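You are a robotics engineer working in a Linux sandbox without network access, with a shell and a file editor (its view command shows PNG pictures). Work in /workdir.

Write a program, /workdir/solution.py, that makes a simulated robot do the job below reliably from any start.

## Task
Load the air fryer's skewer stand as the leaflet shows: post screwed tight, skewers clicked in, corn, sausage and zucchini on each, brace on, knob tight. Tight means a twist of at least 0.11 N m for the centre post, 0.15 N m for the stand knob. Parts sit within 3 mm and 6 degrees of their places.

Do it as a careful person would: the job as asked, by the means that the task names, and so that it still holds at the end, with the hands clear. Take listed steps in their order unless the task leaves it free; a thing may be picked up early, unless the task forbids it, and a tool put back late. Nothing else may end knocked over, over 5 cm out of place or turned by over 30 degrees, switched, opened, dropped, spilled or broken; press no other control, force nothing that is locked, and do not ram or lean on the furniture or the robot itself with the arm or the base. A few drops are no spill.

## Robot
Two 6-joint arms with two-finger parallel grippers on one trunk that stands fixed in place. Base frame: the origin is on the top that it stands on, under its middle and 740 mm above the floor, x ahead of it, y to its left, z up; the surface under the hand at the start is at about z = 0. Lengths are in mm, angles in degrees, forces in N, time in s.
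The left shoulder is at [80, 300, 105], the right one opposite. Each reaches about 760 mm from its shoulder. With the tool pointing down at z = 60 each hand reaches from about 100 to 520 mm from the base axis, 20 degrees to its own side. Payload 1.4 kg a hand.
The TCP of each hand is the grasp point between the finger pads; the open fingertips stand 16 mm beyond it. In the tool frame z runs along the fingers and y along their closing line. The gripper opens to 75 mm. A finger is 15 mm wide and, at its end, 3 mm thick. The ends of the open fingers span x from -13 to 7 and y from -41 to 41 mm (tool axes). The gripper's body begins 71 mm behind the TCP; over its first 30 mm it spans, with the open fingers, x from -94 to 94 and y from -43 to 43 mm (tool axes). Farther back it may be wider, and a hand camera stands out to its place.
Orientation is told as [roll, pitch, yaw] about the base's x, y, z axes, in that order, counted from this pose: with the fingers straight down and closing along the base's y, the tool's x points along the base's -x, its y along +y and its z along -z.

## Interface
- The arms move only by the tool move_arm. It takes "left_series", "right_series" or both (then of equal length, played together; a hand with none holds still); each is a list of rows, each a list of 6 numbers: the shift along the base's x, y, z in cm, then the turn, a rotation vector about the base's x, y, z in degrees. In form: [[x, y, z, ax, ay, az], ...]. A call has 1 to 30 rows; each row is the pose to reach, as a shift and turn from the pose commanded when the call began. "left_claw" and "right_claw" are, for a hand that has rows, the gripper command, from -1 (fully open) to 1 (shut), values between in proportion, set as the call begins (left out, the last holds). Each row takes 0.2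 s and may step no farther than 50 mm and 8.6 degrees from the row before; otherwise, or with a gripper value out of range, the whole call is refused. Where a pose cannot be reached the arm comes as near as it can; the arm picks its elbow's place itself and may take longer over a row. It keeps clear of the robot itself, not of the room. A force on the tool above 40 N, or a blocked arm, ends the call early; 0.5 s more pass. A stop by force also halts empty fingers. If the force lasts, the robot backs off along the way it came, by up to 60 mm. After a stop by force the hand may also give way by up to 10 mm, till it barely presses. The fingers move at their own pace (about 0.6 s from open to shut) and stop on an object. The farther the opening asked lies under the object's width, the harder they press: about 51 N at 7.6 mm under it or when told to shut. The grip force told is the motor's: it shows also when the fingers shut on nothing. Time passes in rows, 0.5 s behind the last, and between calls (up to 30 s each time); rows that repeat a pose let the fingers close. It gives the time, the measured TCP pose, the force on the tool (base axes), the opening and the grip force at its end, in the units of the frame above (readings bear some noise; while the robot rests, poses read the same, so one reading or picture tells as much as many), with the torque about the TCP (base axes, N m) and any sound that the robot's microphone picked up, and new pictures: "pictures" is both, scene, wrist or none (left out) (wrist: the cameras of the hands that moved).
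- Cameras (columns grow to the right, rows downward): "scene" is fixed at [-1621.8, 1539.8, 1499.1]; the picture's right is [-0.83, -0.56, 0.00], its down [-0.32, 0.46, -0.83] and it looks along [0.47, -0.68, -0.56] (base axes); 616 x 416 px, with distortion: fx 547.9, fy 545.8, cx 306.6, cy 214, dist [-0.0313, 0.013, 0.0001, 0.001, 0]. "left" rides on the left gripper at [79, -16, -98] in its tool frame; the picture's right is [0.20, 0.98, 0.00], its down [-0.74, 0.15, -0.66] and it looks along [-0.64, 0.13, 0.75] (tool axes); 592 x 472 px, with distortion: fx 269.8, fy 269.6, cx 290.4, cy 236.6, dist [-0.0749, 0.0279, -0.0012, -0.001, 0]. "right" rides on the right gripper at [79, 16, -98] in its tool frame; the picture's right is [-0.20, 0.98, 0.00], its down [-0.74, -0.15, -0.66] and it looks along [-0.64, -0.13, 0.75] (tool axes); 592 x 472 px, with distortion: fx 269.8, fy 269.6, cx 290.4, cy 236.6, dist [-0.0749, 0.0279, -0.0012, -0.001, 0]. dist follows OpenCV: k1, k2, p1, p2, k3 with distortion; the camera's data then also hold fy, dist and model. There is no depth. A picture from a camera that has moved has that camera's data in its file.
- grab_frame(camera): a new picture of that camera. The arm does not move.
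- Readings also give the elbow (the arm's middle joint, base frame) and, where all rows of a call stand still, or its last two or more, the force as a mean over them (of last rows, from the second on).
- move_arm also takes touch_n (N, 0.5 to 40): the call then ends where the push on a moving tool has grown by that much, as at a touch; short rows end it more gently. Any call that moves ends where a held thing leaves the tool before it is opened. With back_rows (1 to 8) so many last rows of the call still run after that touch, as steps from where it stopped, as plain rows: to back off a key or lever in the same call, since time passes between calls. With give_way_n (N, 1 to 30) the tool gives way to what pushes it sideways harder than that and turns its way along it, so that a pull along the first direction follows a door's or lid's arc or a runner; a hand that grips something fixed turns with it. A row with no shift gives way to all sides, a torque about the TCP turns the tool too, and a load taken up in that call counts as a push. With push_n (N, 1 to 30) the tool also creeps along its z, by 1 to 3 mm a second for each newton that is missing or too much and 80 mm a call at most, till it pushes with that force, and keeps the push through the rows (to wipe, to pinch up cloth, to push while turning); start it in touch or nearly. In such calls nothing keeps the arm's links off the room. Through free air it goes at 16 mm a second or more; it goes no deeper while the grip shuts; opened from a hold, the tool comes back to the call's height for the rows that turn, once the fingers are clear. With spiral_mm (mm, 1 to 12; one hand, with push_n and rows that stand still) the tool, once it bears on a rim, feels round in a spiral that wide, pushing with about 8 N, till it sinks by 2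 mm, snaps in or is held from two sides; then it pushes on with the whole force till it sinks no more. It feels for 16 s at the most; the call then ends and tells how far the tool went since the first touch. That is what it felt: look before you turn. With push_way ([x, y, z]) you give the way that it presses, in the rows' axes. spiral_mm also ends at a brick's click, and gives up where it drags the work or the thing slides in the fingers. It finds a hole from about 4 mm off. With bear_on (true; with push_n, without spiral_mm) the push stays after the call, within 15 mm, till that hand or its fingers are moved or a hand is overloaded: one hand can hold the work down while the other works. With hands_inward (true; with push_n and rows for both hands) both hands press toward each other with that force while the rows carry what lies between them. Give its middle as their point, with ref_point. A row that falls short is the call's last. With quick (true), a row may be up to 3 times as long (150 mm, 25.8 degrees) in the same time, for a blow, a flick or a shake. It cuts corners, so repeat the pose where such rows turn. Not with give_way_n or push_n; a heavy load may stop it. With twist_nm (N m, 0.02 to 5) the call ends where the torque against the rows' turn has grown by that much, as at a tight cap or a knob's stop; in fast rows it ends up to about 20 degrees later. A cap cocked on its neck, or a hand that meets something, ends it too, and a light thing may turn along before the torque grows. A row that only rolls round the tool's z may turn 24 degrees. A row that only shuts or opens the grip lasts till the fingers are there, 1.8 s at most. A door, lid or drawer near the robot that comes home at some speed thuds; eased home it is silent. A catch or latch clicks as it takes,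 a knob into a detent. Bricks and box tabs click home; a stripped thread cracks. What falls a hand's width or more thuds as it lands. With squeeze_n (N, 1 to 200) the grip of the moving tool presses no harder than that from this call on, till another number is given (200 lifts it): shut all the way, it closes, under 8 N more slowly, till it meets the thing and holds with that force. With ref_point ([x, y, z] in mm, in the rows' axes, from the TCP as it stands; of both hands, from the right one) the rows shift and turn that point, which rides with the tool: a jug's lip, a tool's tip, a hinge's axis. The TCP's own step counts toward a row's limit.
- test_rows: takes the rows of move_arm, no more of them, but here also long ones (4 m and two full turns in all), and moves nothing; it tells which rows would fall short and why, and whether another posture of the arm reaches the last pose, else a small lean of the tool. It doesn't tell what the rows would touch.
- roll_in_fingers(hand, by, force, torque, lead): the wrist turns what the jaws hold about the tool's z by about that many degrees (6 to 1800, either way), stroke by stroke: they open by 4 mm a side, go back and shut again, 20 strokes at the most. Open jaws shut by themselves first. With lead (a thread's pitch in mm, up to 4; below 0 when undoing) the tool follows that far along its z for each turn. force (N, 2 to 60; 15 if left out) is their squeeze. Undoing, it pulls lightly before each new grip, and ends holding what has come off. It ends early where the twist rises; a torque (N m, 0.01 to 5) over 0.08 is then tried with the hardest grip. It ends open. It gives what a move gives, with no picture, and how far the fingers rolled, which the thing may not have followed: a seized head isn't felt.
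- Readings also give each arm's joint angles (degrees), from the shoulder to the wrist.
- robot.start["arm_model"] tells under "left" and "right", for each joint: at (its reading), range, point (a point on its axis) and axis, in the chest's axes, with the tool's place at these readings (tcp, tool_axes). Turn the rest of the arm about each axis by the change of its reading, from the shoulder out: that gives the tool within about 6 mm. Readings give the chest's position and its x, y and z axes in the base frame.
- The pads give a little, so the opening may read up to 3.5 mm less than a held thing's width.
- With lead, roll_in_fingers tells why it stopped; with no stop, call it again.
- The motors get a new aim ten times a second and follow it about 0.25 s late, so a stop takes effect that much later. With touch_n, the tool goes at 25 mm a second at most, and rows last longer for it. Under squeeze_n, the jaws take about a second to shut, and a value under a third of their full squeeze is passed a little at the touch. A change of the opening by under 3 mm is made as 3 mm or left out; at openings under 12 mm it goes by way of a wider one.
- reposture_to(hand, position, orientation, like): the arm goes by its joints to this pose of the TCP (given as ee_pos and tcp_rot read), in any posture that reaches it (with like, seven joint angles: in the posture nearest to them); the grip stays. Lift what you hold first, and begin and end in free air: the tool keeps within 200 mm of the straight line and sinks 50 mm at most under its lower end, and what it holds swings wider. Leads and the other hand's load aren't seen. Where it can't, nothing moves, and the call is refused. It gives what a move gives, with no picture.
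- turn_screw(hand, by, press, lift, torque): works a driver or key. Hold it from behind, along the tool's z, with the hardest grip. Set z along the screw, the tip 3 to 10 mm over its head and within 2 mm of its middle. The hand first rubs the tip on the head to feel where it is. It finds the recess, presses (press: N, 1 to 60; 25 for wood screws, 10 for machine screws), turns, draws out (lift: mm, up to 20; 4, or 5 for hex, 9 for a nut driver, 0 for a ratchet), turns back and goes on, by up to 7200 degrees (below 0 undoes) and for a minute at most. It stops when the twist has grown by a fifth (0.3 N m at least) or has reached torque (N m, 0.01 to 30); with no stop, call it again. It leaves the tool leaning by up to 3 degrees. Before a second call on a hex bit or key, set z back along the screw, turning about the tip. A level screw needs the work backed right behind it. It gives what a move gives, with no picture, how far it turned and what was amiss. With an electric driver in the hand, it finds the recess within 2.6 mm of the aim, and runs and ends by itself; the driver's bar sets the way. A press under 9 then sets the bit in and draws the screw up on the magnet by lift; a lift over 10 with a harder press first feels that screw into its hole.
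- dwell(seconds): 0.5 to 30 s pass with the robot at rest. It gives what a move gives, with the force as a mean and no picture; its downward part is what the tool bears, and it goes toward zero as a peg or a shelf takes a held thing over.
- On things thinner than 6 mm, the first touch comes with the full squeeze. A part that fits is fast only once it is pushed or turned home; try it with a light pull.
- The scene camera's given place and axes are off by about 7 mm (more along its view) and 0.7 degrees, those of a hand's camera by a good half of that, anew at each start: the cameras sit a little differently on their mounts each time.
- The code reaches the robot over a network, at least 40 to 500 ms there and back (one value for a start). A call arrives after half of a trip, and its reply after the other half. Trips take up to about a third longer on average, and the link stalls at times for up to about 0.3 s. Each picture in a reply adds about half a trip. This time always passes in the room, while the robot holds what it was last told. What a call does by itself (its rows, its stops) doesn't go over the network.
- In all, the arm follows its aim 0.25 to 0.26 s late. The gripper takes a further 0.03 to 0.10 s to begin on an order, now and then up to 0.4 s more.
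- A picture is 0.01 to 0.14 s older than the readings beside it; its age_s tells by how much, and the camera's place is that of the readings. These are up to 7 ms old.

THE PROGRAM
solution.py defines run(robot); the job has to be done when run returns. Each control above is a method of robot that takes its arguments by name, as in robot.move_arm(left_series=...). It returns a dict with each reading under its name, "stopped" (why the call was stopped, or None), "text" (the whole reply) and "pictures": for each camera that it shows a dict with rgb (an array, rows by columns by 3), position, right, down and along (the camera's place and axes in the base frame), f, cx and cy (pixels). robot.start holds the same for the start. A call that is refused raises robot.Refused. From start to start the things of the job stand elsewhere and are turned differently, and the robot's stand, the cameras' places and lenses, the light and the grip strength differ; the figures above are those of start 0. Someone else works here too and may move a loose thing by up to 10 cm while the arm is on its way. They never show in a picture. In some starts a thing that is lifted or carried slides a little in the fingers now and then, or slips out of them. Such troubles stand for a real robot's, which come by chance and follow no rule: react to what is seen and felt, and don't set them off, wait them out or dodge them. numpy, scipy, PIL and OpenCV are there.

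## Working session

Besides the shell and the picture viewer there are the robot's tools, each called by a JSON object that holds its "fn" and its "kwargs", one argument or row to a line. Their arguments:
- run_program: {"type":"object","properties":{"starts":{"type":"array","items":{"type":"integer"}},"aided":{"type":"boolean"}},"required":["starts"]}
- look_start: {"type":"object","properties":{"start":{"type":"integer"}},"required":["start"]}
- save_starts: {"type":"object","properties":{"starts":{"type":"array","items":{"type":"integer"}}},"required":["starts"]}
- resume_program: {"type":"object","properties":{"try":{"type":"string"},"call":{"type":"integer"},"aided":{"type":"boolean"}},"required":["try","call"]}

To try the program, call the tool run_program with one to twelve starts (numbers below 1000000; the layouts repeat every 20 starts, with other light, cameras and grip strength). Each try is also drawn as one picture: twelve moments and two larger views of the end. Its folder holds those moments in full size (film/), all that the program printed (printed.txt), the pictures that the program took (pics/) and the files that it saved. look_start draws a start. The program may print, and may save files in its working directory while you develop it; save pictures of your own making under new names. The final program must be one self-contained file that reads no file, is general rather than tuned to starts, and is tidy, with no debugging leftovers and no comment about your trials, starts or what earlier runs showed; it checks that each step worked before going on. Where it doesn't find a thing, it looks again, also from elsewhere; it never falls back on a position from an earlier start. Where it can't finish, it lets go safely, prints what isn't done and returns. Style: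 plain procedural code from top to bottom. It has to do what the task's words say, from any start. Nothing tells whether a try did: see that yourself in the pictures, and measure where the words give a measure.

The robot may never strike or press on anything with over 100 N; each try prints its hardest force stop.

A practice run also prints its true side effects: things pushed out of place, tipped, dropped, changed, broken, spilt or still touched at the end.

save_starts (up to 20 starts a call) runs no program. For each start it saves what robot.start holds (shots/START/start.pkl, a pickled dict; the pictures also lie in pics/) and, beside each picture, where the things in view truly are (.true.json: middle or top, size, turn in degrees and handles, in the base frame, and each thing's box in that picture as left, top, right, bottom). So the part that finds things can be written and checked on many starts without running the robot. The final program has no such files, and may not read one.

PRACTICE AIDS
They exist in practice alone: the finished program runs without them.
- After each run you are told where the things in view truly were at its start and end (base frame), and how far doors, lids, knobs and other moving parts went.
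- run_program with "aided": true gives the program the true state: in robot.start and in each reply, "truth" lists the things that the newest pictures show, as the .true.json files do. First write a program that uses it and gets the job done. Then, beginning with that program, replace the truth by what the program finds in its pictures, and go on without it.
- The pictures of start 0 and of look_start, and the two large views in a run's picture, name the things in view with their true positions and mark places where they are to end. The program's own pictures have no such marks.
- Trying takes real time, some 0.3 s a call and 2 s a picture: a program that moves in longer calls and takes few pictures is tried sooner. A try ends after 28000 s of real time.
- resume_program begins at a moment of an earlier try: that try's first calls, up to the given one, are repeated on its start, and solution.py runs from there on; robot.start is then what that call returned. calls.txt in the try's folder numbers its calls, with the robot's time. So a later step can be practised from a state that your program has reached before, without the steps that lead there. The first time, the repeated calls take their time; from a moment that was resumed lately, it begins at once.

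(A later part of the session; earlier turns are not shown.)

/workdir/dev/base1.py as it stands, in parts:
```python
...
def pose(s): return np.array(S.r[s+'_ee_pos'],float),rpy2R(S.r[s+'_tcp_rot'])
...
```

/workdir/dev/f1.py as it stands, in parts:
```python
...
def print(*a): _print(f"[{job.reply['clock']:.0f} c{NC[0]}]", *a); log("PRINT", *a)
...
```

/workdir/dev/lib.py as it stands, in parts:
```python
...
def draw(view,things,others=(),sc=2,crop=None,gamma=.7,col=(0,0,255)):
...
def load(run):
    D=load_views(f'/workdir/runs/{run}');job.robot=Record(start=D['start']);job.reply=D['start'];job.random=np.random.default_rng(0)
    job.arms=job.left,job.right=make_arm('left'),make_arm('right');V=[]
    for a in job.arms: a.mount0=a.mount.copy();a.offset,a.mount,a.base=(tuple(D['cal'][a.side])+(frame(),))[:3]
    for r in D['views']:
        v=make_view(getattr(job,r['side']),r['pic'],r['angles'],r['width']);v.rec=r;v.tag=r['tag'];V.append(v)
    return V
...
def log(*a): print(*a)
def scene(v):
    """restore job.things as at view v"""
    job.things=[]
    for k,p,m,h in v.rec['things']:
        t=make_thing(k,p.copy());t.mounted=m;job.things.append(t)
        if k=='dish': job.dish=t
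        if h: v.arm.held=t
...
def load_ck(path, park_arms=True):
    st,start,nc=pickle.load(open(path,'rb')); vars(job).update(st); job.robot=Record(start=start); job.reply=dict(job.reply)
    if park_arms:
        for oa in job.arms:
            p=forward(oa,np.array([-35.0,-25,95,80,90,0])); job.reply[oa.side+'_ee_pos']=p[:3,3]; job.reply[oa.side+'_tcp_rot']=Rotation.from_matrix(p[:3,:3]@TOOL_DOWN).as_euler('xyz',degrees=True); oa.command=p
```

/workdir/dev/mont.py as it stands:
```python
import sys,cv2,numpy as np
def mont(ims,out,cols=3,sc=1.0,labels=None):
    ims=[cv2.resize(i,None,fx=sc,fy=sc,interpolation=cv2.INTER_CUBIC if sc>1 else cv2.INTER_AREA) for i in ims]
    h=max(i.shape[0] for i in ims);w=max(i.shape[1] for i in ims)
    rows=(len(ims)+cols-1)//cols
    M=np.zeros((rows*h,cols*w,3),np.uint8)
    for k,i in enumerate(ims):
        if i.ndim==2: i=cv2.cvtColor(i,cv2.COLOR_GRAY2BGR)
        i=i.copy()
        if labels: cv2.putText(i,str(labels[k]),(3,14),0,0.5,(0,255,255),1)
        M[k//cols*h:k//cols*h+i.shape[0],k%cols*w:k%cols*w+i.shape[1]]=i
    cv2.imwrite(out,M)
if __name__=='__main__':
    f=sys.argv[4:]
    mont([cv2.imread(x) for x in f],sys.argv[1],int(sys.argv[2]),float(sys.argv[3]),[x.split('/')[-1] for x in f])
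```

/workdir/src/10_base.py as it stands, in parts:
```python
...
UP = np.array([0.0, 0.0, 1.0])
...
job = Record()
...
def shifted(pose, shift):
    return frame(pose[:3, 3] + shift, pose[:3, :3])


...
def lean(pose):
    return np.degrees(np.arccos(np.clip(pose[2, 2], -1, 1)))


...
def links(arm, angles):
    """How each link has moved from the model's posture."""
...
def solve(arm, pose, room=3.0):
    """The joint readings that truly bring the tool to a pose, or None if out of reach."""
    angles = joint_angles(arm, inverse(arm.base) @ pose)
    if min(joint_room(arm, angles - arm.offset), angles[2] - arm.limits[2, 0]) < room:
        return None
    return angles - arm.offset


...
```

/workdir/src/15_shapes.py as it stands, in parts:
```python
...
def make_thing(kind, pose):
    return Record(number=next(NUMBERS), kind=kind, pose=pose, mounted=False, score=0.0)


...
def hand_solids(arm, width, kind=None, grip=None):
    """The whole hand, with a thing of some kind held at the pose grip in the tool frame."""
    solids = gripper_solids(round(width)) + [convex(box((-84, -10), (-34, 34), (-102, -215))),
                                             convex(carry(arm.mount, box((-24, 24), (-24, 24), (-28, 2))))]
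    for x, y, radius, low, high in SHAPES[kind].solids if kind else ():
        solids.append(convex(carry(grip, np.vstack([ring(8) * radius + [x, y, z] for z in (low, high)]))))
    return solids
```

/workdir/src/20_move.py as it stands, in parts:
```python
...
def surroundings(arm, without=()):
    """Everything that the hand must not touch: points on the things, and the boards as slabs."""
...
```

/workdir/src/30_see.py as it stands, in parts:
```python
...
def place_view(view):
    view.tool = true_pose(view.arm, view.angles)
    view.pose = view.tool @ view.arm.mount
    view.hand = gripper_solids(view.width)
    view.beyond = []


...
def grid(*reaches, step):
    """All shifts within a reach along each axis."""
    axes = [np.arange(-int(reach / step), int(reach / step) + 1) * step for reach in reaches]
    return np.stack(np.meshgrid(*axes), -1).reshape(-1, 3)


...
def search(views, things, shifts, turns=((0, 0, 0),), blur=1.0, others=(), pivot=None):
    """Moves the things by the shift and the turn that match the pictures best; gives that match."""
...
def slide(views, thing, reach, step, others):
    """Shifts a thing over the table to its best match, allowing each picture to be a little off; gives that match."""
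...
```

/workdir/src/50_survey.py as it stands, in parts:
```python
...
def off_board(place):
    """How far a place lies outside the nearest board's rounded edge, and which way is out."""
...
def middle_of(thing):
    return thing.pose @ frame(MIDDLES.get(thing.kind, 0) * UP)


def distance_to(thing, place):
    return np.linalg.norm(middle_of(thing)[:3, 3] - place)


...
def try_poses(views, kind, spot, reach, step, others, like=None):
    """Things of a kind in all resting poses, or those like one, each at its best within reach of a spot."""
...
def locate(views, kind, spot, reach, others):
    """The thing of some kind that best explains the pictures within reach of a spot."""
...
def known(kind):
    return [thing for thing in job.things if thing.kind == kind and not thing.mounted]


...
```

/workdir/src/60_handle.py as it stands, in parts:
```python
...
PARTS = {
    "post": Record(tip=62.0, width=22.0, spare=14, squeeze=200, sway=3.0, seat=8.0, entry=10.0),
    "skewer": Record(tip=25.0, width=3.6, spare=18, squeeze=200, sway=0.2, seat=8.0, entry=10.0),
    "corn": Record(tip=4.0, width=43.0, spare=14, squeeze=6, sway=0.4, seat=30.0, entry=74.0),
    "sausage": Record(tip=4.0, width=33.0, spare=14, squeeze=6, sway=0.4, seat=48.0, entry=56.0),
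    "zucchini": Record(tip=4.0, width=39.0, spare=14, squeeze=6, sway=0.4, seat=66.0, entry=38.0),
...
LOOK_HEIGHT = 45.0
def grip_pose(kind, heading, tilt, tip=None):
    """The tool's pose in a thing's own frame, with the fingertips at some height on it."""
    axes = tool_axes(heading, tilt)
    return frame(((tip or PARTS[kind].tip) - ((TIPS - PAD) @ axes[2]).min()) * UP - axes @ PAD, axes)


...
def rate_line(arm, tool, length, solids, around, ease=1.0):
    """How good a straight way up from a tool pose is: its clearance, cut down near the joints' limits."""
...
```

```bash
cd /workdir && cat > dev/q3.py <<'EOF'
__name__='x'
exec(open('/workdir/dev/q2.py').read())
# spheres on the hand against capsules of the body, right arm (left mirrored)
def mirror(side,q): return q if side=='right' else q*[-1,1,1,1,-1,-1]+[0,0,0,0,180,0]
arm=job.right
Q=[];D=[]
for side,a,b,d,ang in B:
    Q.append(mirror(side,b)); D.append(-min(d-2.5,7))
Q=np.array(Q);D=np.array(D)
L=np.array([links(arm,q) for q in Q]);T=L[:,5]@arm.home
def seg(p,a,b):
    t=np.clip(((p-a)*(b-a)).sum(-1)/((b-a)**2).sum(-1),0,1); return np.linalg.norm(p-a-t[...,None]*(b-a),axis=-1)
def gaps(x,T,L):
    H=x[:4*NH].reshape(NH,4); Bd=x[4*NH:].reshape(-1,7); G=[]
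    P=np.einsum('nij,kj->nki',T[:,:3,:3],H[:,:3])+T[:,None,:3,3]
    for k,b in zip(LK,Bd):
        M=L[:,k] if k>=0 else np.tile(np.eye(4),(len(T),1,1))
        a0=(M[:,:3,:3]@b[:3]+M[:,:3,3])[:,None];a1=(M[:,:3,:3]@b[3:6]+M[:,:3,3])[:,None]
        G.append(seg(P,a0,a1)-H[:,3]-b[6])
    return np.concatenate(G,1)
def gap(x,T,L,s=1.0):
    G=gaps(x,T,L); m=G.min(1); return m-s*np.log(np.exp(-(G-m[:,None])/s).sum(1))
H0=[[79,16,-110,30],[79,-5,-110,25],[79,37,-110,25],[-20,40,-85,25],[-20,-40,-85,25],[0,38,5,10],[0,-38,5,10],[30,0,-110,25],[0,45,-40,15],[0,-45,-40,15]];NH=len(H0)
LK=[-1,-1,0,1]
B0=[[60,-300,0,60,-300,70,45],[60,-380,0,60,-220,0,30],[80,-330,105,80,-270,105,35],[*arm.points[1],*arm.points[2],25]]
x0=np.r_[np.ravel(H0),np.ravel(B0)].astype(float);x=x0
for s in (6,3,1):
    x=least_squares(lambda x:np.r_[gap(x,T,L,s)-D,(x-x0)/15],x,loss='soft_l1',f_scale=2).x
e=gap(x,T,L)-D;print(np.percentile(e,[2,10,50,90,98]));print(x[:4*NH].reshape(-1,4).round(),x[4*NH:].reshape(-1,7).round(),sep='\n')
print(np.bincount(gaps(x,T,L).argmin(1),minlength=NH*4).reshape(4,-1))
def body_gap(arm_,q):
    q=mirror(arm_.side,q);l=np.array([links(arm0,q)]);return gap(x,l[:,5]@arm0.home,l)[0]
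arm0=arm
for ck in ('029_start138/ck_0516_mount_sausage.pkl',):
  load_ck('/workdir/runs/'+ck);t=known('sausage')[0];part=PARTS['sausage'];arm=job.right
  for tip in (4,11):
    solids,around=hand_solids(arm,part.width+part.spare),surroundings(arm,[t]);HH=list(range(-120,71,10))
    print('    ',' '.join(f'{h:7d}' for h in HH))
    for tilt in range(-50,1,5):
        row=[]
        for h in HH:
            g=t.pose@grip_pose(t.kind,h,tilt,tip)
            r=rate_line(arm,g,LOOK_HEIGHT,solids,around,3.5)
            row.append('      .' if r==-np.inf else f'{r:3.0f}/{min(body_gap(arm,solve(arm,shifted(g,z*UP))) for z in (0,22,45)):3.0f}')
        print(f'{tilt:4d}',' '.join(row))
EOF
python3 dev/q3.py
```

```text
[-7.5  -3.65  0.06  3.69  8.09]
[[  97.    8. -113.    3.]
 [  99.  -39. -121.   -2.]
 [  81.   49.  -80.   -5.]
 [ -63.   35.  -63.   33.]
 [ -55.  -24.  -62.   42.]
 [  -8.   29.   -4.   23.]
 [  -5.  -33.  -12.   17.]
 [  73.  -55.  -89.   -8.]
 [  -4.   48.  -62.   19.]
 [  -4.  -47.  -63.   20.]]
[[  34. -303.   36.   97. -299.   91.   22.]
 [  78. -387.   47.   79. -221.   48.   22.]
 [  91. -299.  100.   88. -301.  111.   34.]
 [ 113. -298.  100.  209. -341.  332.   18.]]
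[[  0   1   6   1   1   1   1   1   9   8]
 [  2   1   4  31  30  36  45   6  14  15]
 [  8  13  17  28  42  12  23  19 126 112]
 [ 78  44  25   7   4   0   0  11  34  37]]
        -120    -110    -100     -90     -80     -70     -60     -50     -40     -30     -20     -10       0      10      20      30      40      50      60      70
 -50 -42/-42 -42/-38 -42/-34 -42/-22 -42/ -9 -42/  2 -42/  5 -42/ 10 -42/ 15 -42/ 18  -2/ 13 -11/  9 -11/  6 -11/  5  -3/  3  -1/ -8 -11/ -8 -11/  2  -2/ -7  -1/-17
 -45  -6/-44  -6/-33  -6/-30  -6/-22  -6/-10  -6/ -1 -15/  1 -12/  6  -6/ 12  -6/ 14  -6/  9  -9/  5  -9/  3  -9/  3  -5/ -2  -5/-12  -2/ -4  -2/ -1  -6/-10  -3/-20
 -40   2/-45   7/-33   4/-26   1/-20   0/-10  -0/ -4 -14/ -4 -14/  1  -2/  8  -1/  9  -0/  3  -5/ -1  -5/ -1  -5/  1  -0/ -9  -7/ -9  -5/ -3  -5/ -4  -8/-12  -5/-22
 -35   1/-44   6/-33   3/-22   1/-17   0/ -9  -0/ -3 -12/-10 -16/ -4  -5/  4  -1/  4  -0/ -3  -1/ -7   0/ -4   2/ -2  -3/ -8   0/ -7   4/ -4   3/ -7  -1/-15  -1/-23
 -30  -0/-49   4/-36   3/-22   0/-14  -0/ -8  -0/ -5  -9/-10 -16/ -9  -7/  1  -1/ -0  -0/ -9  -1/-13   1/ -7   3/ -5   2/-12   5/-10   5/ -3   5/ -9   4/-17  -1/-25
 -25  -2/-50   2/-37   3/-23  -0/-11  -0/-11  -0/-10  -7/ -5 -16/-14  -9/ -2  -1/ -3  -0/-14   0/-16   2/ -7   3/-14   3/-18   3/-10   4/ -3   5/-12   2/-21  -3/-28
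 -20  -4/-47   1/-36   4/-23   0/-11  -4/-12  -4/-14  -4/ -5 -16/-11 -11/ -5  -1/ -2  -0/-12   1/-17   1/-10  -1/-21   2/-18   2/ -6   3/ -7   5/-16   0/-24  -4/-30
 -15  -4/-42  -1/-34   2/-23   1/-11  -8/ -8  -8/-16  -8/-11 -16/-10 -13/ -8  -4/  0  -5/-11  -5/-17  -4/-13   1/-20   2/-13   2/ -3   4/-12   2/-20  -1/-28  -4/-31
 -10  -4/-36  -1/-31   1/-25   1/-16 -12/ -7 -12/-11  -9/-12 -15/ -6 -16/ -8  -5/ -0  -6/-11  -5/-16  -4/-10  -0/-13  -1/ -5  -2/ -8   5/-17   1/-25  -1/-30  -5/-31
  -5  -4/-33  -1/-34   1/-29   2/-21 -10/-12 -16/ -3 -10/ -7  -3/ -1  -3/ -5  -5/ -0  -2/-10  -3/-11  -3/ -4  -4/ -4  -3/ -4  -5/-13   1/-21   1/-28  -1/-32  -4/-31
   0  -3/-33  -1/-35   1/-32   2/-26  -8/-17 -16/ -8 -12/  0  -7/  4  -7/ -1  -6/  3  -2/ -6  -5/ -5  -7/  1  -7/ -1  -7/-10  -4/-18   1/-26   1/-32  -1/-34  -3/-31
        -120    -110    -100     -90     -80     -70     -60     -50     -40     -30     -20     -10       0      10      20      30      40      50      60      70
 -50 -17/-44 -17/-32 -17/-30 -17/-20 -17/ -8 -17/  1 -17/  5 -17/ 10 -17/ 15 -17/ 18 -17/ 14 -17/  9 -17/  6 -17/  5  -6/  3  -7/ -7  -5/ -9  -5/ -0  -8/ -9  -4/-18
 -45   3/-45   9/-33   9/-25   7/-18   3/ -7   1/ -1   2/  1   2/  6   2/ 12   2/ 14  -1/  9 -16/  5 -16/  3 -16/  3  -2/ -2 -16/-12 -16/ -6 -16/ -2  -1/-12  -1/-19
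 -40   2/-43   8/-31   9/-20   7/-15   4/ -7   1/ -2   2/ -4   2/  1   1/  8   2/  9   3/  4   4/ -0   5/ -1   4/  1  -3/ -8  -3/-10   1/ -2   0/ -5  -4/-14  -1/-21
 -35   0/-47   6/-34   9/-20   7/-11   4/ -7   1/ -2   2/ -8   2/ -4   1/  5   3/  5   4/ -2   5/ -6   7/ -5   8/ -1   1/ -8   1/ -8   5/  0   3/ -7   1/-16  -0/-24
 -30  -1/-48   4/-35   8/-22   6/ -9   4/ -4   2/ -6   2/ -9   2/-10   2/  1   3/  1   4/ -8   5/-12   8/ -7   9/ -2   6/ -6  11/ -5  12/ -1   9/-10   4/-18  -1/-27
 -25  -2/-46   2/-35   7/-22   6/ -9   4/ -5   2/ -7   1/ -5   2/-12   2/ -3   2/ -2   4/-13   6/-17   8/ -7   9/ -9   8/-11  10/ -6  10/ -3   7/-12   2/-21  -3/-29
 -20  -2/-42   1/-33   5/-21   5/ -8   4/ -6   2/ -7   2/ -1   3/-13   2/ -5   2/ -2   3/-13   6/-18   4/ -7   4/-15   8/-13   9/ -3  10/ -7   5/-16   0/-24  -3/-30
 -15  -2/-36  -1/-29   2/-20   5/-11   3/ -4   2/-10   2/ -6   3/ -8   2/ -7   1/  1   1/-12   1/-15   2/-11   4/-17   8/-10   9/ -2   8/-11   2/-20  -1/-27  -3/-31
 -10  -2/-32  -1/-30   1/-23   4/-15   3/ -6   2/ -8   1/ -8   2/ -6  -1/-10  -1/  2  -2/-10  -4/-17   2/-10   3/-13  -1/ -4   2/ -7   5/-16   1/-24  -1/-29  -3/-31
  -5  -3/-32  -1/-32   1/-27   2/-20   2/-11   2/ -3   1/ -6  -8/ -3  -8/ -9  -9/  4  -9/-11  -3/-14  -8/ -6  -9/ -5  -8/ -3  -6/-12   1/-20   1/-27  -1/-31  -3/-31
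   0  -3/-31  -1/-33   1/-30   2/-24   1/-16   1/ -7   1/ -0  -2/  3  -2/ -5  -0/  5  -8/ -9  -1/ -9  -2/  1  -2/ -0  -2/ -9  -1/-17   1/-25   1/-30  -1/-33  -3/-30
```

```bash
cd /workdir && cat > dev/q4.py <<'EOF'
exec(open('/workdir/dev/lib.py').read())
ims=[]
for a in sys.argv[1:]:
    run,c,kind=a.split(':'); V=load(run); v=[v for v in V if v.rec['call']==int(c)][0]; scene(v)
    r=v.rec; v.arm.offset,v.arm.base,v.arm.mount=r['offset'],r['base'],r['mount']; place_view(v)
    t=min(known(kind),key=lambda t:distance_to(t,v.tool[:3,3])); others=[o for o in job.things if o is not t]
    print(a,'noted',middle_of(t)[:3,3],round(lean(t.pose)),'off board',off_board(middle_of(t)[:3,3])[0].round(1), 'tool',v.tool[:3,3],v.angles)
    spot=middle_of(t)[:3,3]; oo=[o for o in others if distance_to(o,spot)<150]
    for x in try_poses([v],kind,spot,15,3,oo)[:5]: print('   rough',round(x.score,2),middle_of(x)[:3,3],round(lean(x.pose)),off_board(middle_of(x)[:3,3])[0].round(1))
    s=locate([v],kind,spot,15,others); print('  locate',round(s.score,2),middle_of(s)[:3,3],round(lean(s.pose)))
    k=make_thing(kind,t.pose); sc=slide([v],k,15,1,oo); print('  same pose',round(sc,2),middle_of(k)[:3,3])
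    sc=search([v],[k],grid(8,8,12,step=1),others=oo); print('  same pose free z',round(sc,2),middle_of(k)[:3,3])
    ims.append(draw(v,[s]+known('vegetable board'),oo,3,(600,600)) if 0 else draw(v,[s,t]+known('vegetable board'),[],2))
cv2.imwrite('/tmp/m.png',cv2.resize(np.hstack(ims),None,fx=.7,fy=.7,interpolation=cv2.INTER_AREA))
EOF
python3 dev/q4.py 029_start130:654:sausage 029_start138:785:sausage
```

```text
029_start130:654:sausage noted [ 163.33 -336.85    9.04] 0 off board 18.2 tool [ 167.77 -332.5    69.62] [ 13.83 -14.81 136.55  73.9  103.22 -34.66]
   rough 0.32 [ 163.33 -336.85   13.34] 16 18.2
   rough 0.31 [ 163.33 -336.85    9.  ] 0 18.2
   rough 0.27 [ 163.33 -336.85   14.27] 20 18.2
   rough 0.2 [ 163.33 -336.85   15.14] 24 18.2
   rough 0.14 [ 151.33 -324.85   17.  ] 90 19.6
  locate 0.43 [ 163.33 -335.85   13.34] 16
  same pose 0.39 [ 162.33 -337.85    9.04]
  same pose free z 0.43 [ 161.33 -337.85   15.04]
029_start138:785:sausage noted [ 141. -338.    9.] 0 off board 26.5 tool [ 147.29 -342.98   53.72] [ 16.19 -11.99 141.42  69.73 103.71 -32.9 ]
   rough 0.22 [ 138. -338.    9.] 0 28.7
   rough 0.22 [ 138. -329.   17.] 90 23.3
   rough 0.17 [ 132. -323.   17.] 90 26.3
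   rough 0.15 [ 141.   -335.     13.34] 16 24.5
   rough 0.07 [ 132. -338.   17.] 90 33.3
  locate 0.31 [ 140.   -336.     13.34] 16
  same pose 0.3 [ 139. -338.    9.]
  same pose free z 0.34 [ 138. -338.   16.]
```

View /tmp/m.png

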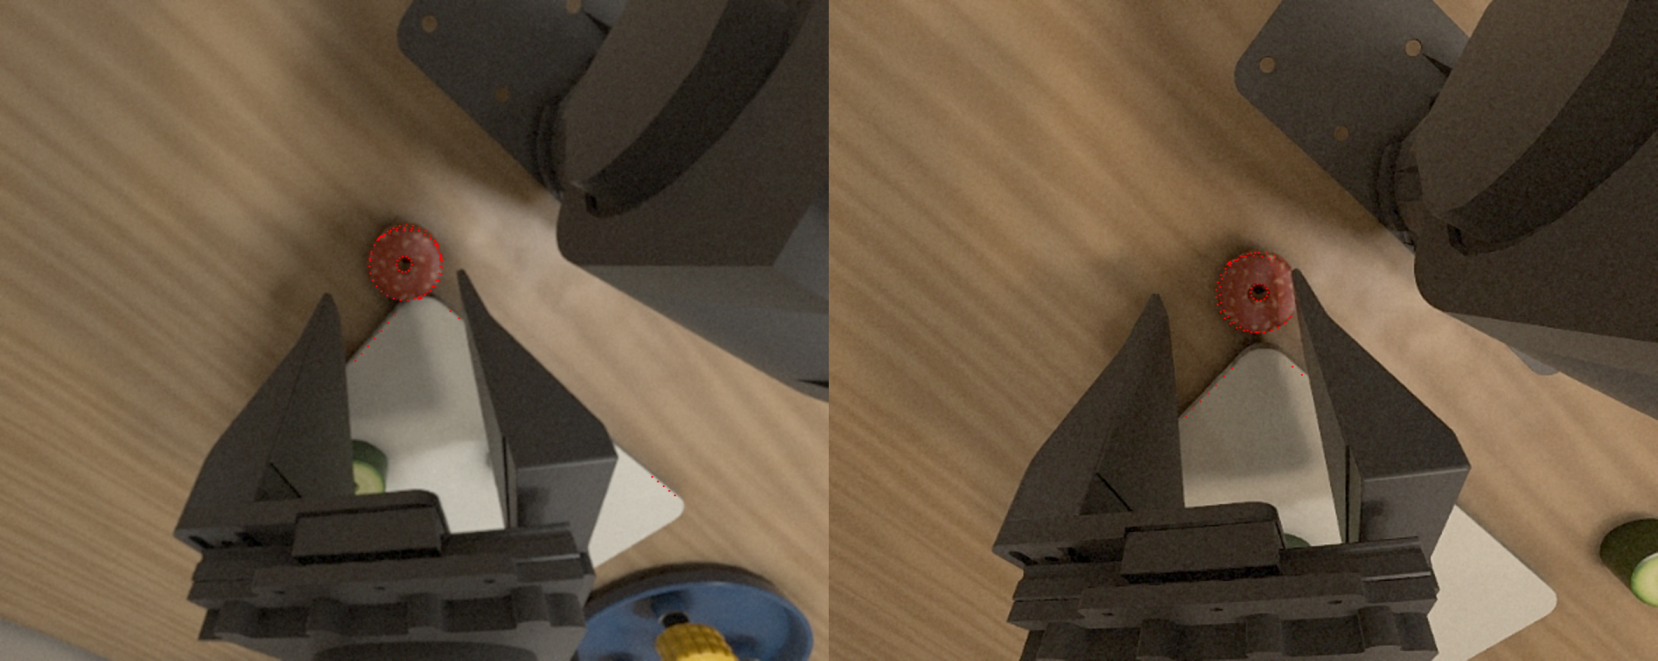

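```bash
cd /workdir && awk '{c=$2; gsub(/[c\]]/,"",c); if (c+0>=340 && c+0<=1010) print}' runs/029_start128/log.txt | grep -v -E "not allowed|CHECK|stand dish|real |found (sausage|zucchini|brace|knob)|SURVEY (sausage|zucchini|brace|knob|leaflet|veg|skewer|dish)" | sed -E 's/dq \[[^]]*\] //; s/T \[[^]]*\]//; s/  +/ /g' | cut -c1-190 | head -120
```

```text
[787 c345] plan right corn True 14.5 tilt 10 of 415
[787 c346] seen corn 0.72 0.56 [ 307.14 -267.06 10.2 ] lean 0.1 h -0.0 | true [ 305. -266. 19.] z 10.0 tilt 0 yaw 83.0
[800 c351] gripped F [1.0, 1.0, 0.6] w 41.8 g 4.4
[806 c354] !! move_arm stopped in row 7 (right hand): the held thing left the tool; the commanded pose is now the measured one {'stopped in row 7 (right hand)': 'the held thing left the tool
[806 c354] PRINT corn: it slipped out of the fingers
[837 c370] inspect corn 0.18 0.0 -4.02 [340.23 -11.94 25.99] lean 0.0 h 9.1 | true [ 349. -197. 37.] z 28.0 tilt 0 yaw 93.0
[936 c423] found corn 0.66 [ 328. -419. 9.] 0
[936 c423] found corn 0.41 [ 351. -196. 19.] 0
[936 c423] found corn 0.75 [ 249. -195. 19.] 0
[936 c423] found corn 0.41 [ 351. -197. 19.] 0
[936 c423] found corn 0.0 [ 386. -196. 19.] 0
[936 c423] found corn 0.42 [ 328. -423. 9.] 0
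[936 c423] found corn 0.28 [ 327. -411. 13.38] 12
[936 c423] found corn 0.37 [ 352. -192. 19.] 0
[936 c423] found corn 0.36 [ 331. -421. 9.] 0
[936 c423] found corn 0.0 [ 353. -209. 19.] 0
[936 c423] SURVEY corn 0.75 [ 249. -195. 10.] lean 0 | true [ 246. -194. 19.] z 10.0 tilt 0 yaw -84.0
[936 c423] SURVEY corn 0.66 [ 328. -419. 0.] lean 0 | true [ 320. -418. 9.] z 0.0 tilt 0 yaw 11.0
[936 c423] SURVEY corn 0.41 [ 351. -197. 10.] lean 0 | true [ 345. -198. 37.] z 28.0 tilt 0 yaw 93.0
[968 c428] plan right corn True 14.0 tilt 10 of 312
[968 c429] seen corn 0.65 0.55 [ 326.89 -420.78 1.58] lean 0.1 h -0.0 | true [ 320. -418. 9.] z 0.0 tilt 0 yaw 11.0
[984 c435] gripped F [0.6, -0.5, -0.2] w 43.6 g 10.0
[997 c443] hold corn 0.28 0.28 [ 0.05 -0.28 -0.02 -1.19 -0.26 0. ]
[997 c443] held corn 0.61 0.28 [342.4 -17.13 129.15] lean 0.5 h 118.2 | true [342. -19. 137.] z 127.0 tilt 1 yaw 129.0
[997 c443] slid corn [-1.03 0.22 3.32 -0.22 -0.04 0.02]
[997 c443] offset [-5.31 1.01 98.95 -0.53 0.03 -1.76] change [ 1.65 5.03 19.94 -0.42 0.51 -1.72]
[1009 c448] hold corn 0.32 0.32 [ 0. -0.02 -0.01 -0.06 -0.05 -0. ]
[1009 c448] held corn 0.6 0.32 [340.06 -12.22 109.97] lean 0.1 h 120.0 | true [338. -13. 117.] z 108.0 tilt 1 yaw 131.0
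[1009 c448] slid corn [-0.04 0.12 0. -0. -0. -0. ]
[1009 c448] offset [ 0.92 1.2 79.51 0.03 -0.03 0.06] change [-0.92 -1.1 0.67 0.04 -0.03 0.05]
[1024 c452] enter [-1.02 0.06 67.69 -0.24 0.33 -0.2 ] F [-1.6, -1.3, -1.0] w 43.6 g 9.6
[1035 c456] down [ 0.05 -0.34 1.09 -0.75 -0.16 0.18] F [-1.6, -2.8, 0.2] w 43.6 g 9.2
[1040 c459] inspect corn 0.67 0.51 0.59 [342.45 -12.43 31.04] lean 0.1 h 9.8 | true [341. -14. 39.] z 30.0 tilt 0 yaw 131.0
[1048 c462] plan right corn True 13.3 tilt 10 of 212
[1048 c463] seen corn 0.68 0.51 [ 250.59 -194.87 10.18] lean 0.1 h -0.0 | true [ 246. -194. 19.] z 10.0 tilt 0 yaw -84.0
[1061 c468] gripped F [-0.8, 0.3, 0.4] w 43.6 g 7.0
[1074 c476] hold corn 0.39 0.39 [-0.09 0.06 -0. 0.49 0.33 -0.02]
[1074 c476] held corn 0.62 0.39 [259.6 16.32 122.7 ] lean 0.8 h 58.9 | true [259. 15. 129.] z 120.0 tilt 1 yaw -26.0
[1074 c476] slid corn [-0.94 -0.6 1.87 0.04 -0.03 0. ]
[1074 c476] offset [-1.34 -4.77 91.48 -0.35 0.85 -1.04] change [-1.7 2.83 12.96 0.09 -0.87 -1.07]
[1085 c481] hold corn 0.4 0.4 [ 0.1 -0.02 -0.02 0.04 -0.47 -0.02]
[1085 c481] held corn 0.64 0.4 [256.83 20.43 110.72] lean 0.4 h 60.2 | true [255. 21. 118.] z 109.0 tilt 0 yaw -24.0
[1085 c481] slid corn [ 0.15 -0.02 -0.26 0.05 -0.07 0.02]
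[1085 c481] offset [ 1.33 0.93 79.84 -0.08 -0.34 0.4 ] change [ 1.66 0.08 0.54 -0.21 0.2 0.44]
[1104 c486] enter [-0.34 -0.11 67.33 -0.1 0.01 -0.53] F [-0.2, 0.1, -0.3] w 43.6 g 6.7
[1115 c490] down [ 0.69 -0.16 0.63 0.16 -0.67 0.09] F [-0.6, -0.3, 2.1] w 43.6 g 7.0
[1120 c493] inspect corn 0.71 0.45 -0.34 [256.46 20.43 30.84] lean 0.1 h 9.8 | true [256. 19. 39.] z 30.0 tilt 0 yaw -24.0
[1129 c496] plan right corn True 12.1 tilt 20 of 41
[1129 c497] seen corn 0.46 0.27 [ 345.74 -198.8 42.05] lean 100.9 h -7.1 | true [ 345. -198. 37.] z 28.0 tilt 0 yaw 93.0
[1146 c506] plan right corn False 5.8 tilt 100 of 45
[1146 c507] seen corn 0.37 0.42 [ 355.89 -195.98 10.27] lean 0.1 h -0.0 | true [ 345. -198. 37.] z 28.0 tilt 0 yaw 93.0
[1150 c510] plan right corn True 11.9 tilt 10 of 37
[1150 c511] seen corn 0.46 0.24 [ 357.51 -197.67 10.55] lean 0.0 h -0.0 | true [ 345. -198. 37.] z 28.0 tilt 0 yaw 93.0
[1150 c511] PRINT corn: the corn is not where it was
[1176 c525] inspect corn 0.17 0.0 -3.79 [271.42 -71.84 27.03] lean 0.1 h 9.2 | true [341. -14. 39.] z 30.0 tilt 0 yaw 131.0
[1271 c577] found corn 0.46 [ 355. -199. 19.] 0
[1271 c577] found corn 0.44 [ 349.52 -197.18 34.88] 116
[1271 c577] found corn 0.0 [ 386. -197. 19.] 0
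[1271 c577] found corn 0.35 [ 352. -203. 19.] 0
[1271 c577] found corn 0.49 [ 352. -192. 19.] 0
[1271 c577] SURVEY corn 0.49 [ 352. -192. 10.] lean 0 | true [ 345. -199. 37.] z 28.0 tilt 0 yaw 93.0
[1302 c582] plan right corn True 10.2 tilt 10 of 36
[1302 c583] seen corn 0.55 0.31 [ 340.58 -198.8 39.59] lean 101.6 h 8.6 | true [ 345. -199. 37.] z 28.0 tilt 0 yaw 93.0
[1318 c592] plan right corn False 7.5 tilt 100 of 40
[1318 c593] seen corn 0.36 0.4 [ 355.88 -195.33 10.24] lean 0.1 h -0.0 | true [ 345. -199. 37.] z 28.0 tilt 0 yaw 93.0
[1323 c596] plan right corn True 11.8 tilt 10 of 38
[1323 c597] seen corn 0.48 0.25 [ 345.67 -197.25 41.32] lean 94.0 h -6.9 | true [ 345. -199. 37.] z 28.0 tilt 0 yaw 93.0
[1323 c597] PRINT corn: the right arm cannot reach that far
[1348 c611] inspect corn 0.18 0.0 -3.15 [272.18 -72.01 27.81] lean 0.2 h 9.3 | true [340. -15. 39.] z 30.0 tilt 0 yaw 131.0
[1462 c671] found corn 0.42 [ 351. -193. 19.] 0
[1462 c671] found corn 0.0 [ 386. -197. 19.] 0
[1462 c671] found corn 0.29 [ 352. -205. 19.] 0
[1462 c671] found corn 0.43 [ 349.73 -196.55 34.06] 113
[1462 c671] found corn 0.42 [ 351. -193. 19.] 0
[1462 c671] SURVEY corn 0.42 [ 351. -193. 10.] lean 0 | true [ 346. -199. 37.] z 28.0 tilt 0 yaw 93.0
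[1490 c676] plan right corn True 11.7 tilt 10 of 39
[1490 c677] seen corn 0.43 0.23 [ 355.45 -200.12 9.93] lean 0.1 h -0.0 | true [ 346. -199. 37.] z 28.0 tilt 0 yaw 93.0
[1490 c677] PRINT corn: the corn is not where it was
[1514 c691] inspect corn 0.2 0.0 -2.79 [270.64 -72.33 28.08] lean 0.1 h 9.2 | true [341. -15. 39.] z 30.0 tilt 0 yaw 131.0
[1642 c759] found corn 0.38 [ 355. -201. 19.] 0
[1642 c759] found corn 0.42 [ 350.15 -196.99 34.43] 112
[1642 c759] found corn 0.0 [ 385. -197. 19.] 0
[1642 c759] found corn 0.29 [ 353. -199. 19.] 0
[1642 c759] found corn 0.0 [ 385. -195. 19.] 0
[1642 c759] found corn 0.0 [ 366.82 -239.63 41.22] 72
[1642 c759] SURVEY corn 0.38 [ 355. -201. 10.] lean 0 | true [ 345. -199. 37.] z 28.0 tilt 0 yaw 93.0
[1672 c764] plan right corn True 11.3 tilt 30 of 35
[1672 c765] seen corn 0.45 0.3 [ 342.43 -198.4 39.99] lean 107.7 h 7.4 | true [ 345. -199. 37.] z 28.0 tilt 0 yaw 93.0
[1689 c774] plan right corn False 8.8 tilt 110 of 37
[1689 c775] seen corn 0.52 0.3 [ 344.48 -196.65 35.39] lean 93.8 h -9.5 | true [ 345. -199. 37.] z 28.0 tilt 0 yaw 93.0
[1705 c784] plan right corn False 8.0 tilt 100 of 35
[1705 c785] seen corn 0.48 0.39 [ 358.02 -196.44 9.99] lean 0.1 h 0.0 | true [ 345. -199. 37.] z 28.0 tilt 0 yaw 93.0
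[1705 c785] PRINT corn: the right arm cannot reach that far
[1729 c799] inspect corn 0.17 0.0 -3.38 [271.14 -73.06 27.25] lean 0.1 h 9.2 | true [341. -15. 39.] z 30.0 tilt 0 yaw 131.0
[1865 c871] found corn 0.45 [ 348. -188. 19.] 0
[1865 c871] found corn 0.0 [ 386. -198. 19.] 0
[1865 c871] found corn 0.32 [ 347.61 -198.12 34.69] 106
[1865 c871] found corn 0.0 [ 386. -198. 19.] 0
[1865 c871] found corn 0.45 [ 347. -188. 19.] 0
[1865 c871] SURVEY corn 0.45 [ 347. -188. 10.] lean 0 | true [ 345. -200. 37.] z 28.0 tilt 0 yaw 93.0
[1892 c876] plan right corn True 10.7 tilt 20 of 32
[1892 c877] seen corn 0.55 0.38 [ 340.75 -197.38 43.69] lean 111.7 h 3.3 | true [ 345. -200. 37.] z 28.0 tilt 0 yaw 93.0
[1908 c886] plan right corn False 8.5 tilt 110 of 39
[1908 c887] seen corn 0.55 0.36 [ 344.68 -196.47 34.8 ] lean 101.3 h -8.5 | true [ 345. -200. 37.] z 28.0 tilt 0 yaw 93.0
[1925 c896] plan right corn False 7.7 tilt 100 of 29
[1925 c897] seen corn 0.34 0.23 [ 355.7 -211.21 10.25] lean 0.0 h -0.0 | true [ 345. -200. 37.] z 28.0 tilt 0 yaw 93.0
[1925 c897] PRINT corn: the corn is not where it was
[1948 c911] inspect corn 0.17 0.0 -1.48 [274.5 -69.31 29.34] lean 0.2 h 9.5 | true [341. -15. 39.] z 30.0 tilt 0 yaw 131.0
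[2071 c982] found corn 0.47 [ 348. -188. 19.] 0
[2071 c982] found corn 0.34 [ 350. -198. 19.] 0
[2071 c982] found corn 0.37 [ 351. -189. 19.] 0
[2071 c982] found corn 0.0 [ 385. -197. 19.] 0
[2071 c982] found corn 0.32 [ 349. -187. 19.] 0
[2071 c982] SURVEY corn 0.47 [ 348. -188. 10.] lean 0 | true [ 348. -198. 37.] z 28.0 tilt 0 yaw 93.0
[2099 c987] plan right corn True 11.8 tilt 10 of 31
[2099 c988] seen corn 0.38 0.28 [ 339.43 -198.07 39.67] lean 103.5 h 1.7 | true [ 348. -198. 37.] z 28.0 tilt 0 yaw 93.0
[2115 c997] plan right corn False 12.1 tilt 100 of 39
[2115 c998] seen corn 0.44 0.35 [ 343.94 -196.69 36.84] lean 104.5 h -9.6 | true [ 348. -198. 37.] z 28.0 tilt 0 yaw 93.0
[2132 c1007] plan right corn False 9.4 tilt 130 of 33
[2132 c1008] seen corn 0.41 0.26 [ 341.49 -197.64 40.91] lean 109.6 h -1.1 | true [ 348. -198. 37.] z 28.0 tilt 0 yaw 93.0
```

```bash
cd /workdir && dev/L 029_start128 1008 1080 200 | head -30; cd runs/029_start128; python3 ../../dev/mont.py /tmp/m.png 4 0.6 s0497_seen.jpg s0507_seen.jpg s0511_seen.jpg s1008_seen.jpg; cat ../../dev/v5.py
```

```text
[2132 c1008] seen corn 0.41 0.26 [ 341.49 -197.64 40.91] lean 109.6 h -1.1 | true [ 348. -198. 37.] z 28.0 tilt 0 yaw 93.0
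[2144 c1013] gripped F [-0.9, 0.2, -0.2] w 43.9 g 6.6
[2176 c1023] set aside corn [ 170. -140. 0.]
[2180 c1026] plan right corn True 17.2 tilt 10 of 151
[2180 c1027] seen corn 0.64 0.61 [ 155.45 -138.53 -0.44] lean 0.0 h 0.0 | true [ 155. -137. 9.] z 0.0 tilt 0 yaw 93.0
[2188 c1030] plan right corn True 18.0 tilt 0 of 143
[2188 c1031] seen corn 0.62 0.45 [ 155.79 -136.26 0.27] lean 0.1 h -0.0 | true [ 155. -137. 9.] z 0.0 tilt 0 yaw 93.0
[2197 c1035] gripped F [0.3, -0.7, 0.4] w 41.8 g 6.6
[2211 c1044] hold corn 0.5 0.49 [-0.03 -0.07 0.01 -0.36 0.31 0.01]
[2211 c1044] held corn 0.68 0.5 [272.2 -66.99 131.24] lean 0.7 h -160.1 | true [272. -66. 139.] z 130.0 tilt 1 yaw -58.0
[2211 c1044] slid corn [-0.69 -0.86 1.38 -0.02 0. 0.02]
[2211 c1044] offset [ -2.05 -3.47 100.87 0.65 0.52 0.45] change [-3.17 -2.71 21.86 0.39 0.73 0.46]
[2223 c1049] hold corn 0.46 0.46 [ 0.03 -0.04 -0.05 -0.68 0.09 0.01]
[2223 c1049] held corn 0.59 0.46 [272.1 -70.7 108.62] lean 0.4 h -160.6 | true [272. -70. 117.] z 107.0 tilt 1 yaw -59.0
[2223 c1049] slid corn [-0.05 0.06 -0.06 -0.09 -0.02 -0.01]
[2223 c1049] offset [-0.42 -0.16 78.03 -0.31 0.11 -0.22] change [ 0.03 -0.39 -0.97 0.16 -0.29 -0.22]
[2241 c1054] enter [-0.49 0.04 65.42 0.36 -0.16 -0.16] F [1.3, 1.2, 0.3] w 41.8 g 5.8
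[2252 c1058] down [-0.76 -0.9 0.65 -0.13 0.38 -0.22] F [2.7, 0.6, 3.3] w 41.8 g 6.0
[2257 c1061] inspect corn 0.74 0.59 -0.37 [271.6 -70.16 30.37] lean 0.1 h 9.7 | true [272. -69. 39.] z 30.0 tilt 0 yaw -59.0
[2266 c1064] plan right sausage True 12.0 tilt 10 of 395
[2266 c1065] seen sausage 0.43 0.45 [ 318.83 -195.07 10.78] lean 0.0 h -0.0 | true [ 317. -194. 19.] z 10.0 tilt 0 yaw 55.0
[2275 c1069] gripped F [-0.5, 0.8, 0.2] w 30.8 g 6.9
[2287 c1077] hold sausage 0.38 0.38 [ 0.21 0.06 -0.09 0.18 -0.59 -0.01]
[2287 c1077] held sausage 0.62 0.38 [342.77 -14.39 131.82] lean 1.3 h 39.1 | true [343. -16. 140.] z 131.0 tilt 1 yaw 96.0
[2287 c1077] slid sausage [-0.1 0.02 1.13 0.03 -0.07 0.01]
[2287 c1077] offset [-0.7 -3.81 82.28 0.46 -1.72 -0.96] change [ 1.8 3.29 21.28 -0.31 1.77 -0.92]
exec(open('/workdir/dev/lib.py').read())
LOG=[]
def log(*a): LOG.append(a)
job.attempt=0
def survey_at(run,call,verbose=False,plan=True):
    V=load(run); V=[v for v in V if v.rec['call']<=call]
    S=[]
    for v in V[::-1]:
        if not any(t[0]=='unseen' for t in v.rec['things']) or len(S)>=14: break
        S.insert(0,v)
    scene(S[-1]); job.left.held=job.right.held=None
    job.things=[t for t in job.things if t.kind!='unseen']
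    job.plinths = [grid(40, 100, 0, step=20) + arm.points[0] * [1, 1, 0] for arm in job.arms]
    job.fixed = np.vstack([skin(0, 0, 60, 0, 400)] + [skin(*arm.points[0][:2], 45, 0, 130) for arm in job.arms])[::7]
    LOG.clear(); t0=time.time(); read_table(S)
    L=[]
    for v in S:
        for t in v.rec['truth'] or []:
            if t['name'] in KIND and not any(o['name']==t['name'] and np.linalg.norm(np.array(o['centre'])-t['centre'])<10 for o in L): L.append(t)
    d=[t for t in L if t['name']=='drip dish'][0]; dish=job.dish.pose
    C=frame([0,0,0],turn([0,0,(heading_of(dish)-d['yaw']-90+60)%120-60]));C[:2,3]=dish[:2,3]-(C[:3,:3]@d['centre'])[:2]
    print(run,call,'t',round(time.time()-t0))
    for t in L:
        k=KIND[t['name']]
        if k not in COUNTS: continue
        c=carry(C,t['centre']); cen=lambda o: carry(o.pose,[0,0,SHAPES[o.kind].height/2])
        cand=[o for o in job.things if o.kind==k]
        o=min(cand,key=lambda o:np.linalg.norm(cen(o)-c)) if cand else None
        odd=off_dish(c)<25 and not (o and o.mounted and np.linalg.norm(cen(o)-c)<16) or 40<t['tilt']<140
        if o is None or np.linalg.norm(cen(o)-c)>24: print('   MISS',k,c.round(),'tilt',t['tilt']); continue
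        if odd or verbose:
            print('  ',k,'score',round(float(o.score),2),'at',c.round(),'err',(cen(o)-c).round(1),'lean',round(lean(o.pose)),'/',t['tilt'],end=' ')
            if plan and odd and not o.mounted:
                seats=[frame(p+PARTS[k].seat*UP) for p in (SPOKES if COUNTS[k]==3 else [np.zeros(3)])]
                seat=[s for s in seats if not any(m.mounted and m.kind==k and np.linalg.norm((m.pose-dish@s)[:3,3])<10 for m in job.things)][0]
                for a in job.arms:
                    job.reply=dict(job.reply); oa=other_arm(a); p=forward(oa,np.array([-35.0,-25,95,80,90,0]))
                    job.reply[oa.side+'_ee_pos']=p[:3,3]; job.reply[oa.side+'_tcp_rot']=Rotation.from_matrix(p[:3,:3]@TOOL_DOWN).as_euler('xyz',degrees=True)
                    for s in (seat,None):
                        P=plan_grips(a,o,s); b=max(P,key=lambda p:p[0]) if P else None
                        print('|',a.side[0],'stage' if s is None else 'direct',len(P),(round(float(b[0]),1),round(180-lean(b[2]))) if b else '',end=' ')
            print()
    return S
if __name__=='__main__':
    for a in sys.argv[1:]:
        r,c=a.split(':'); survey_at(r,int(c))
```

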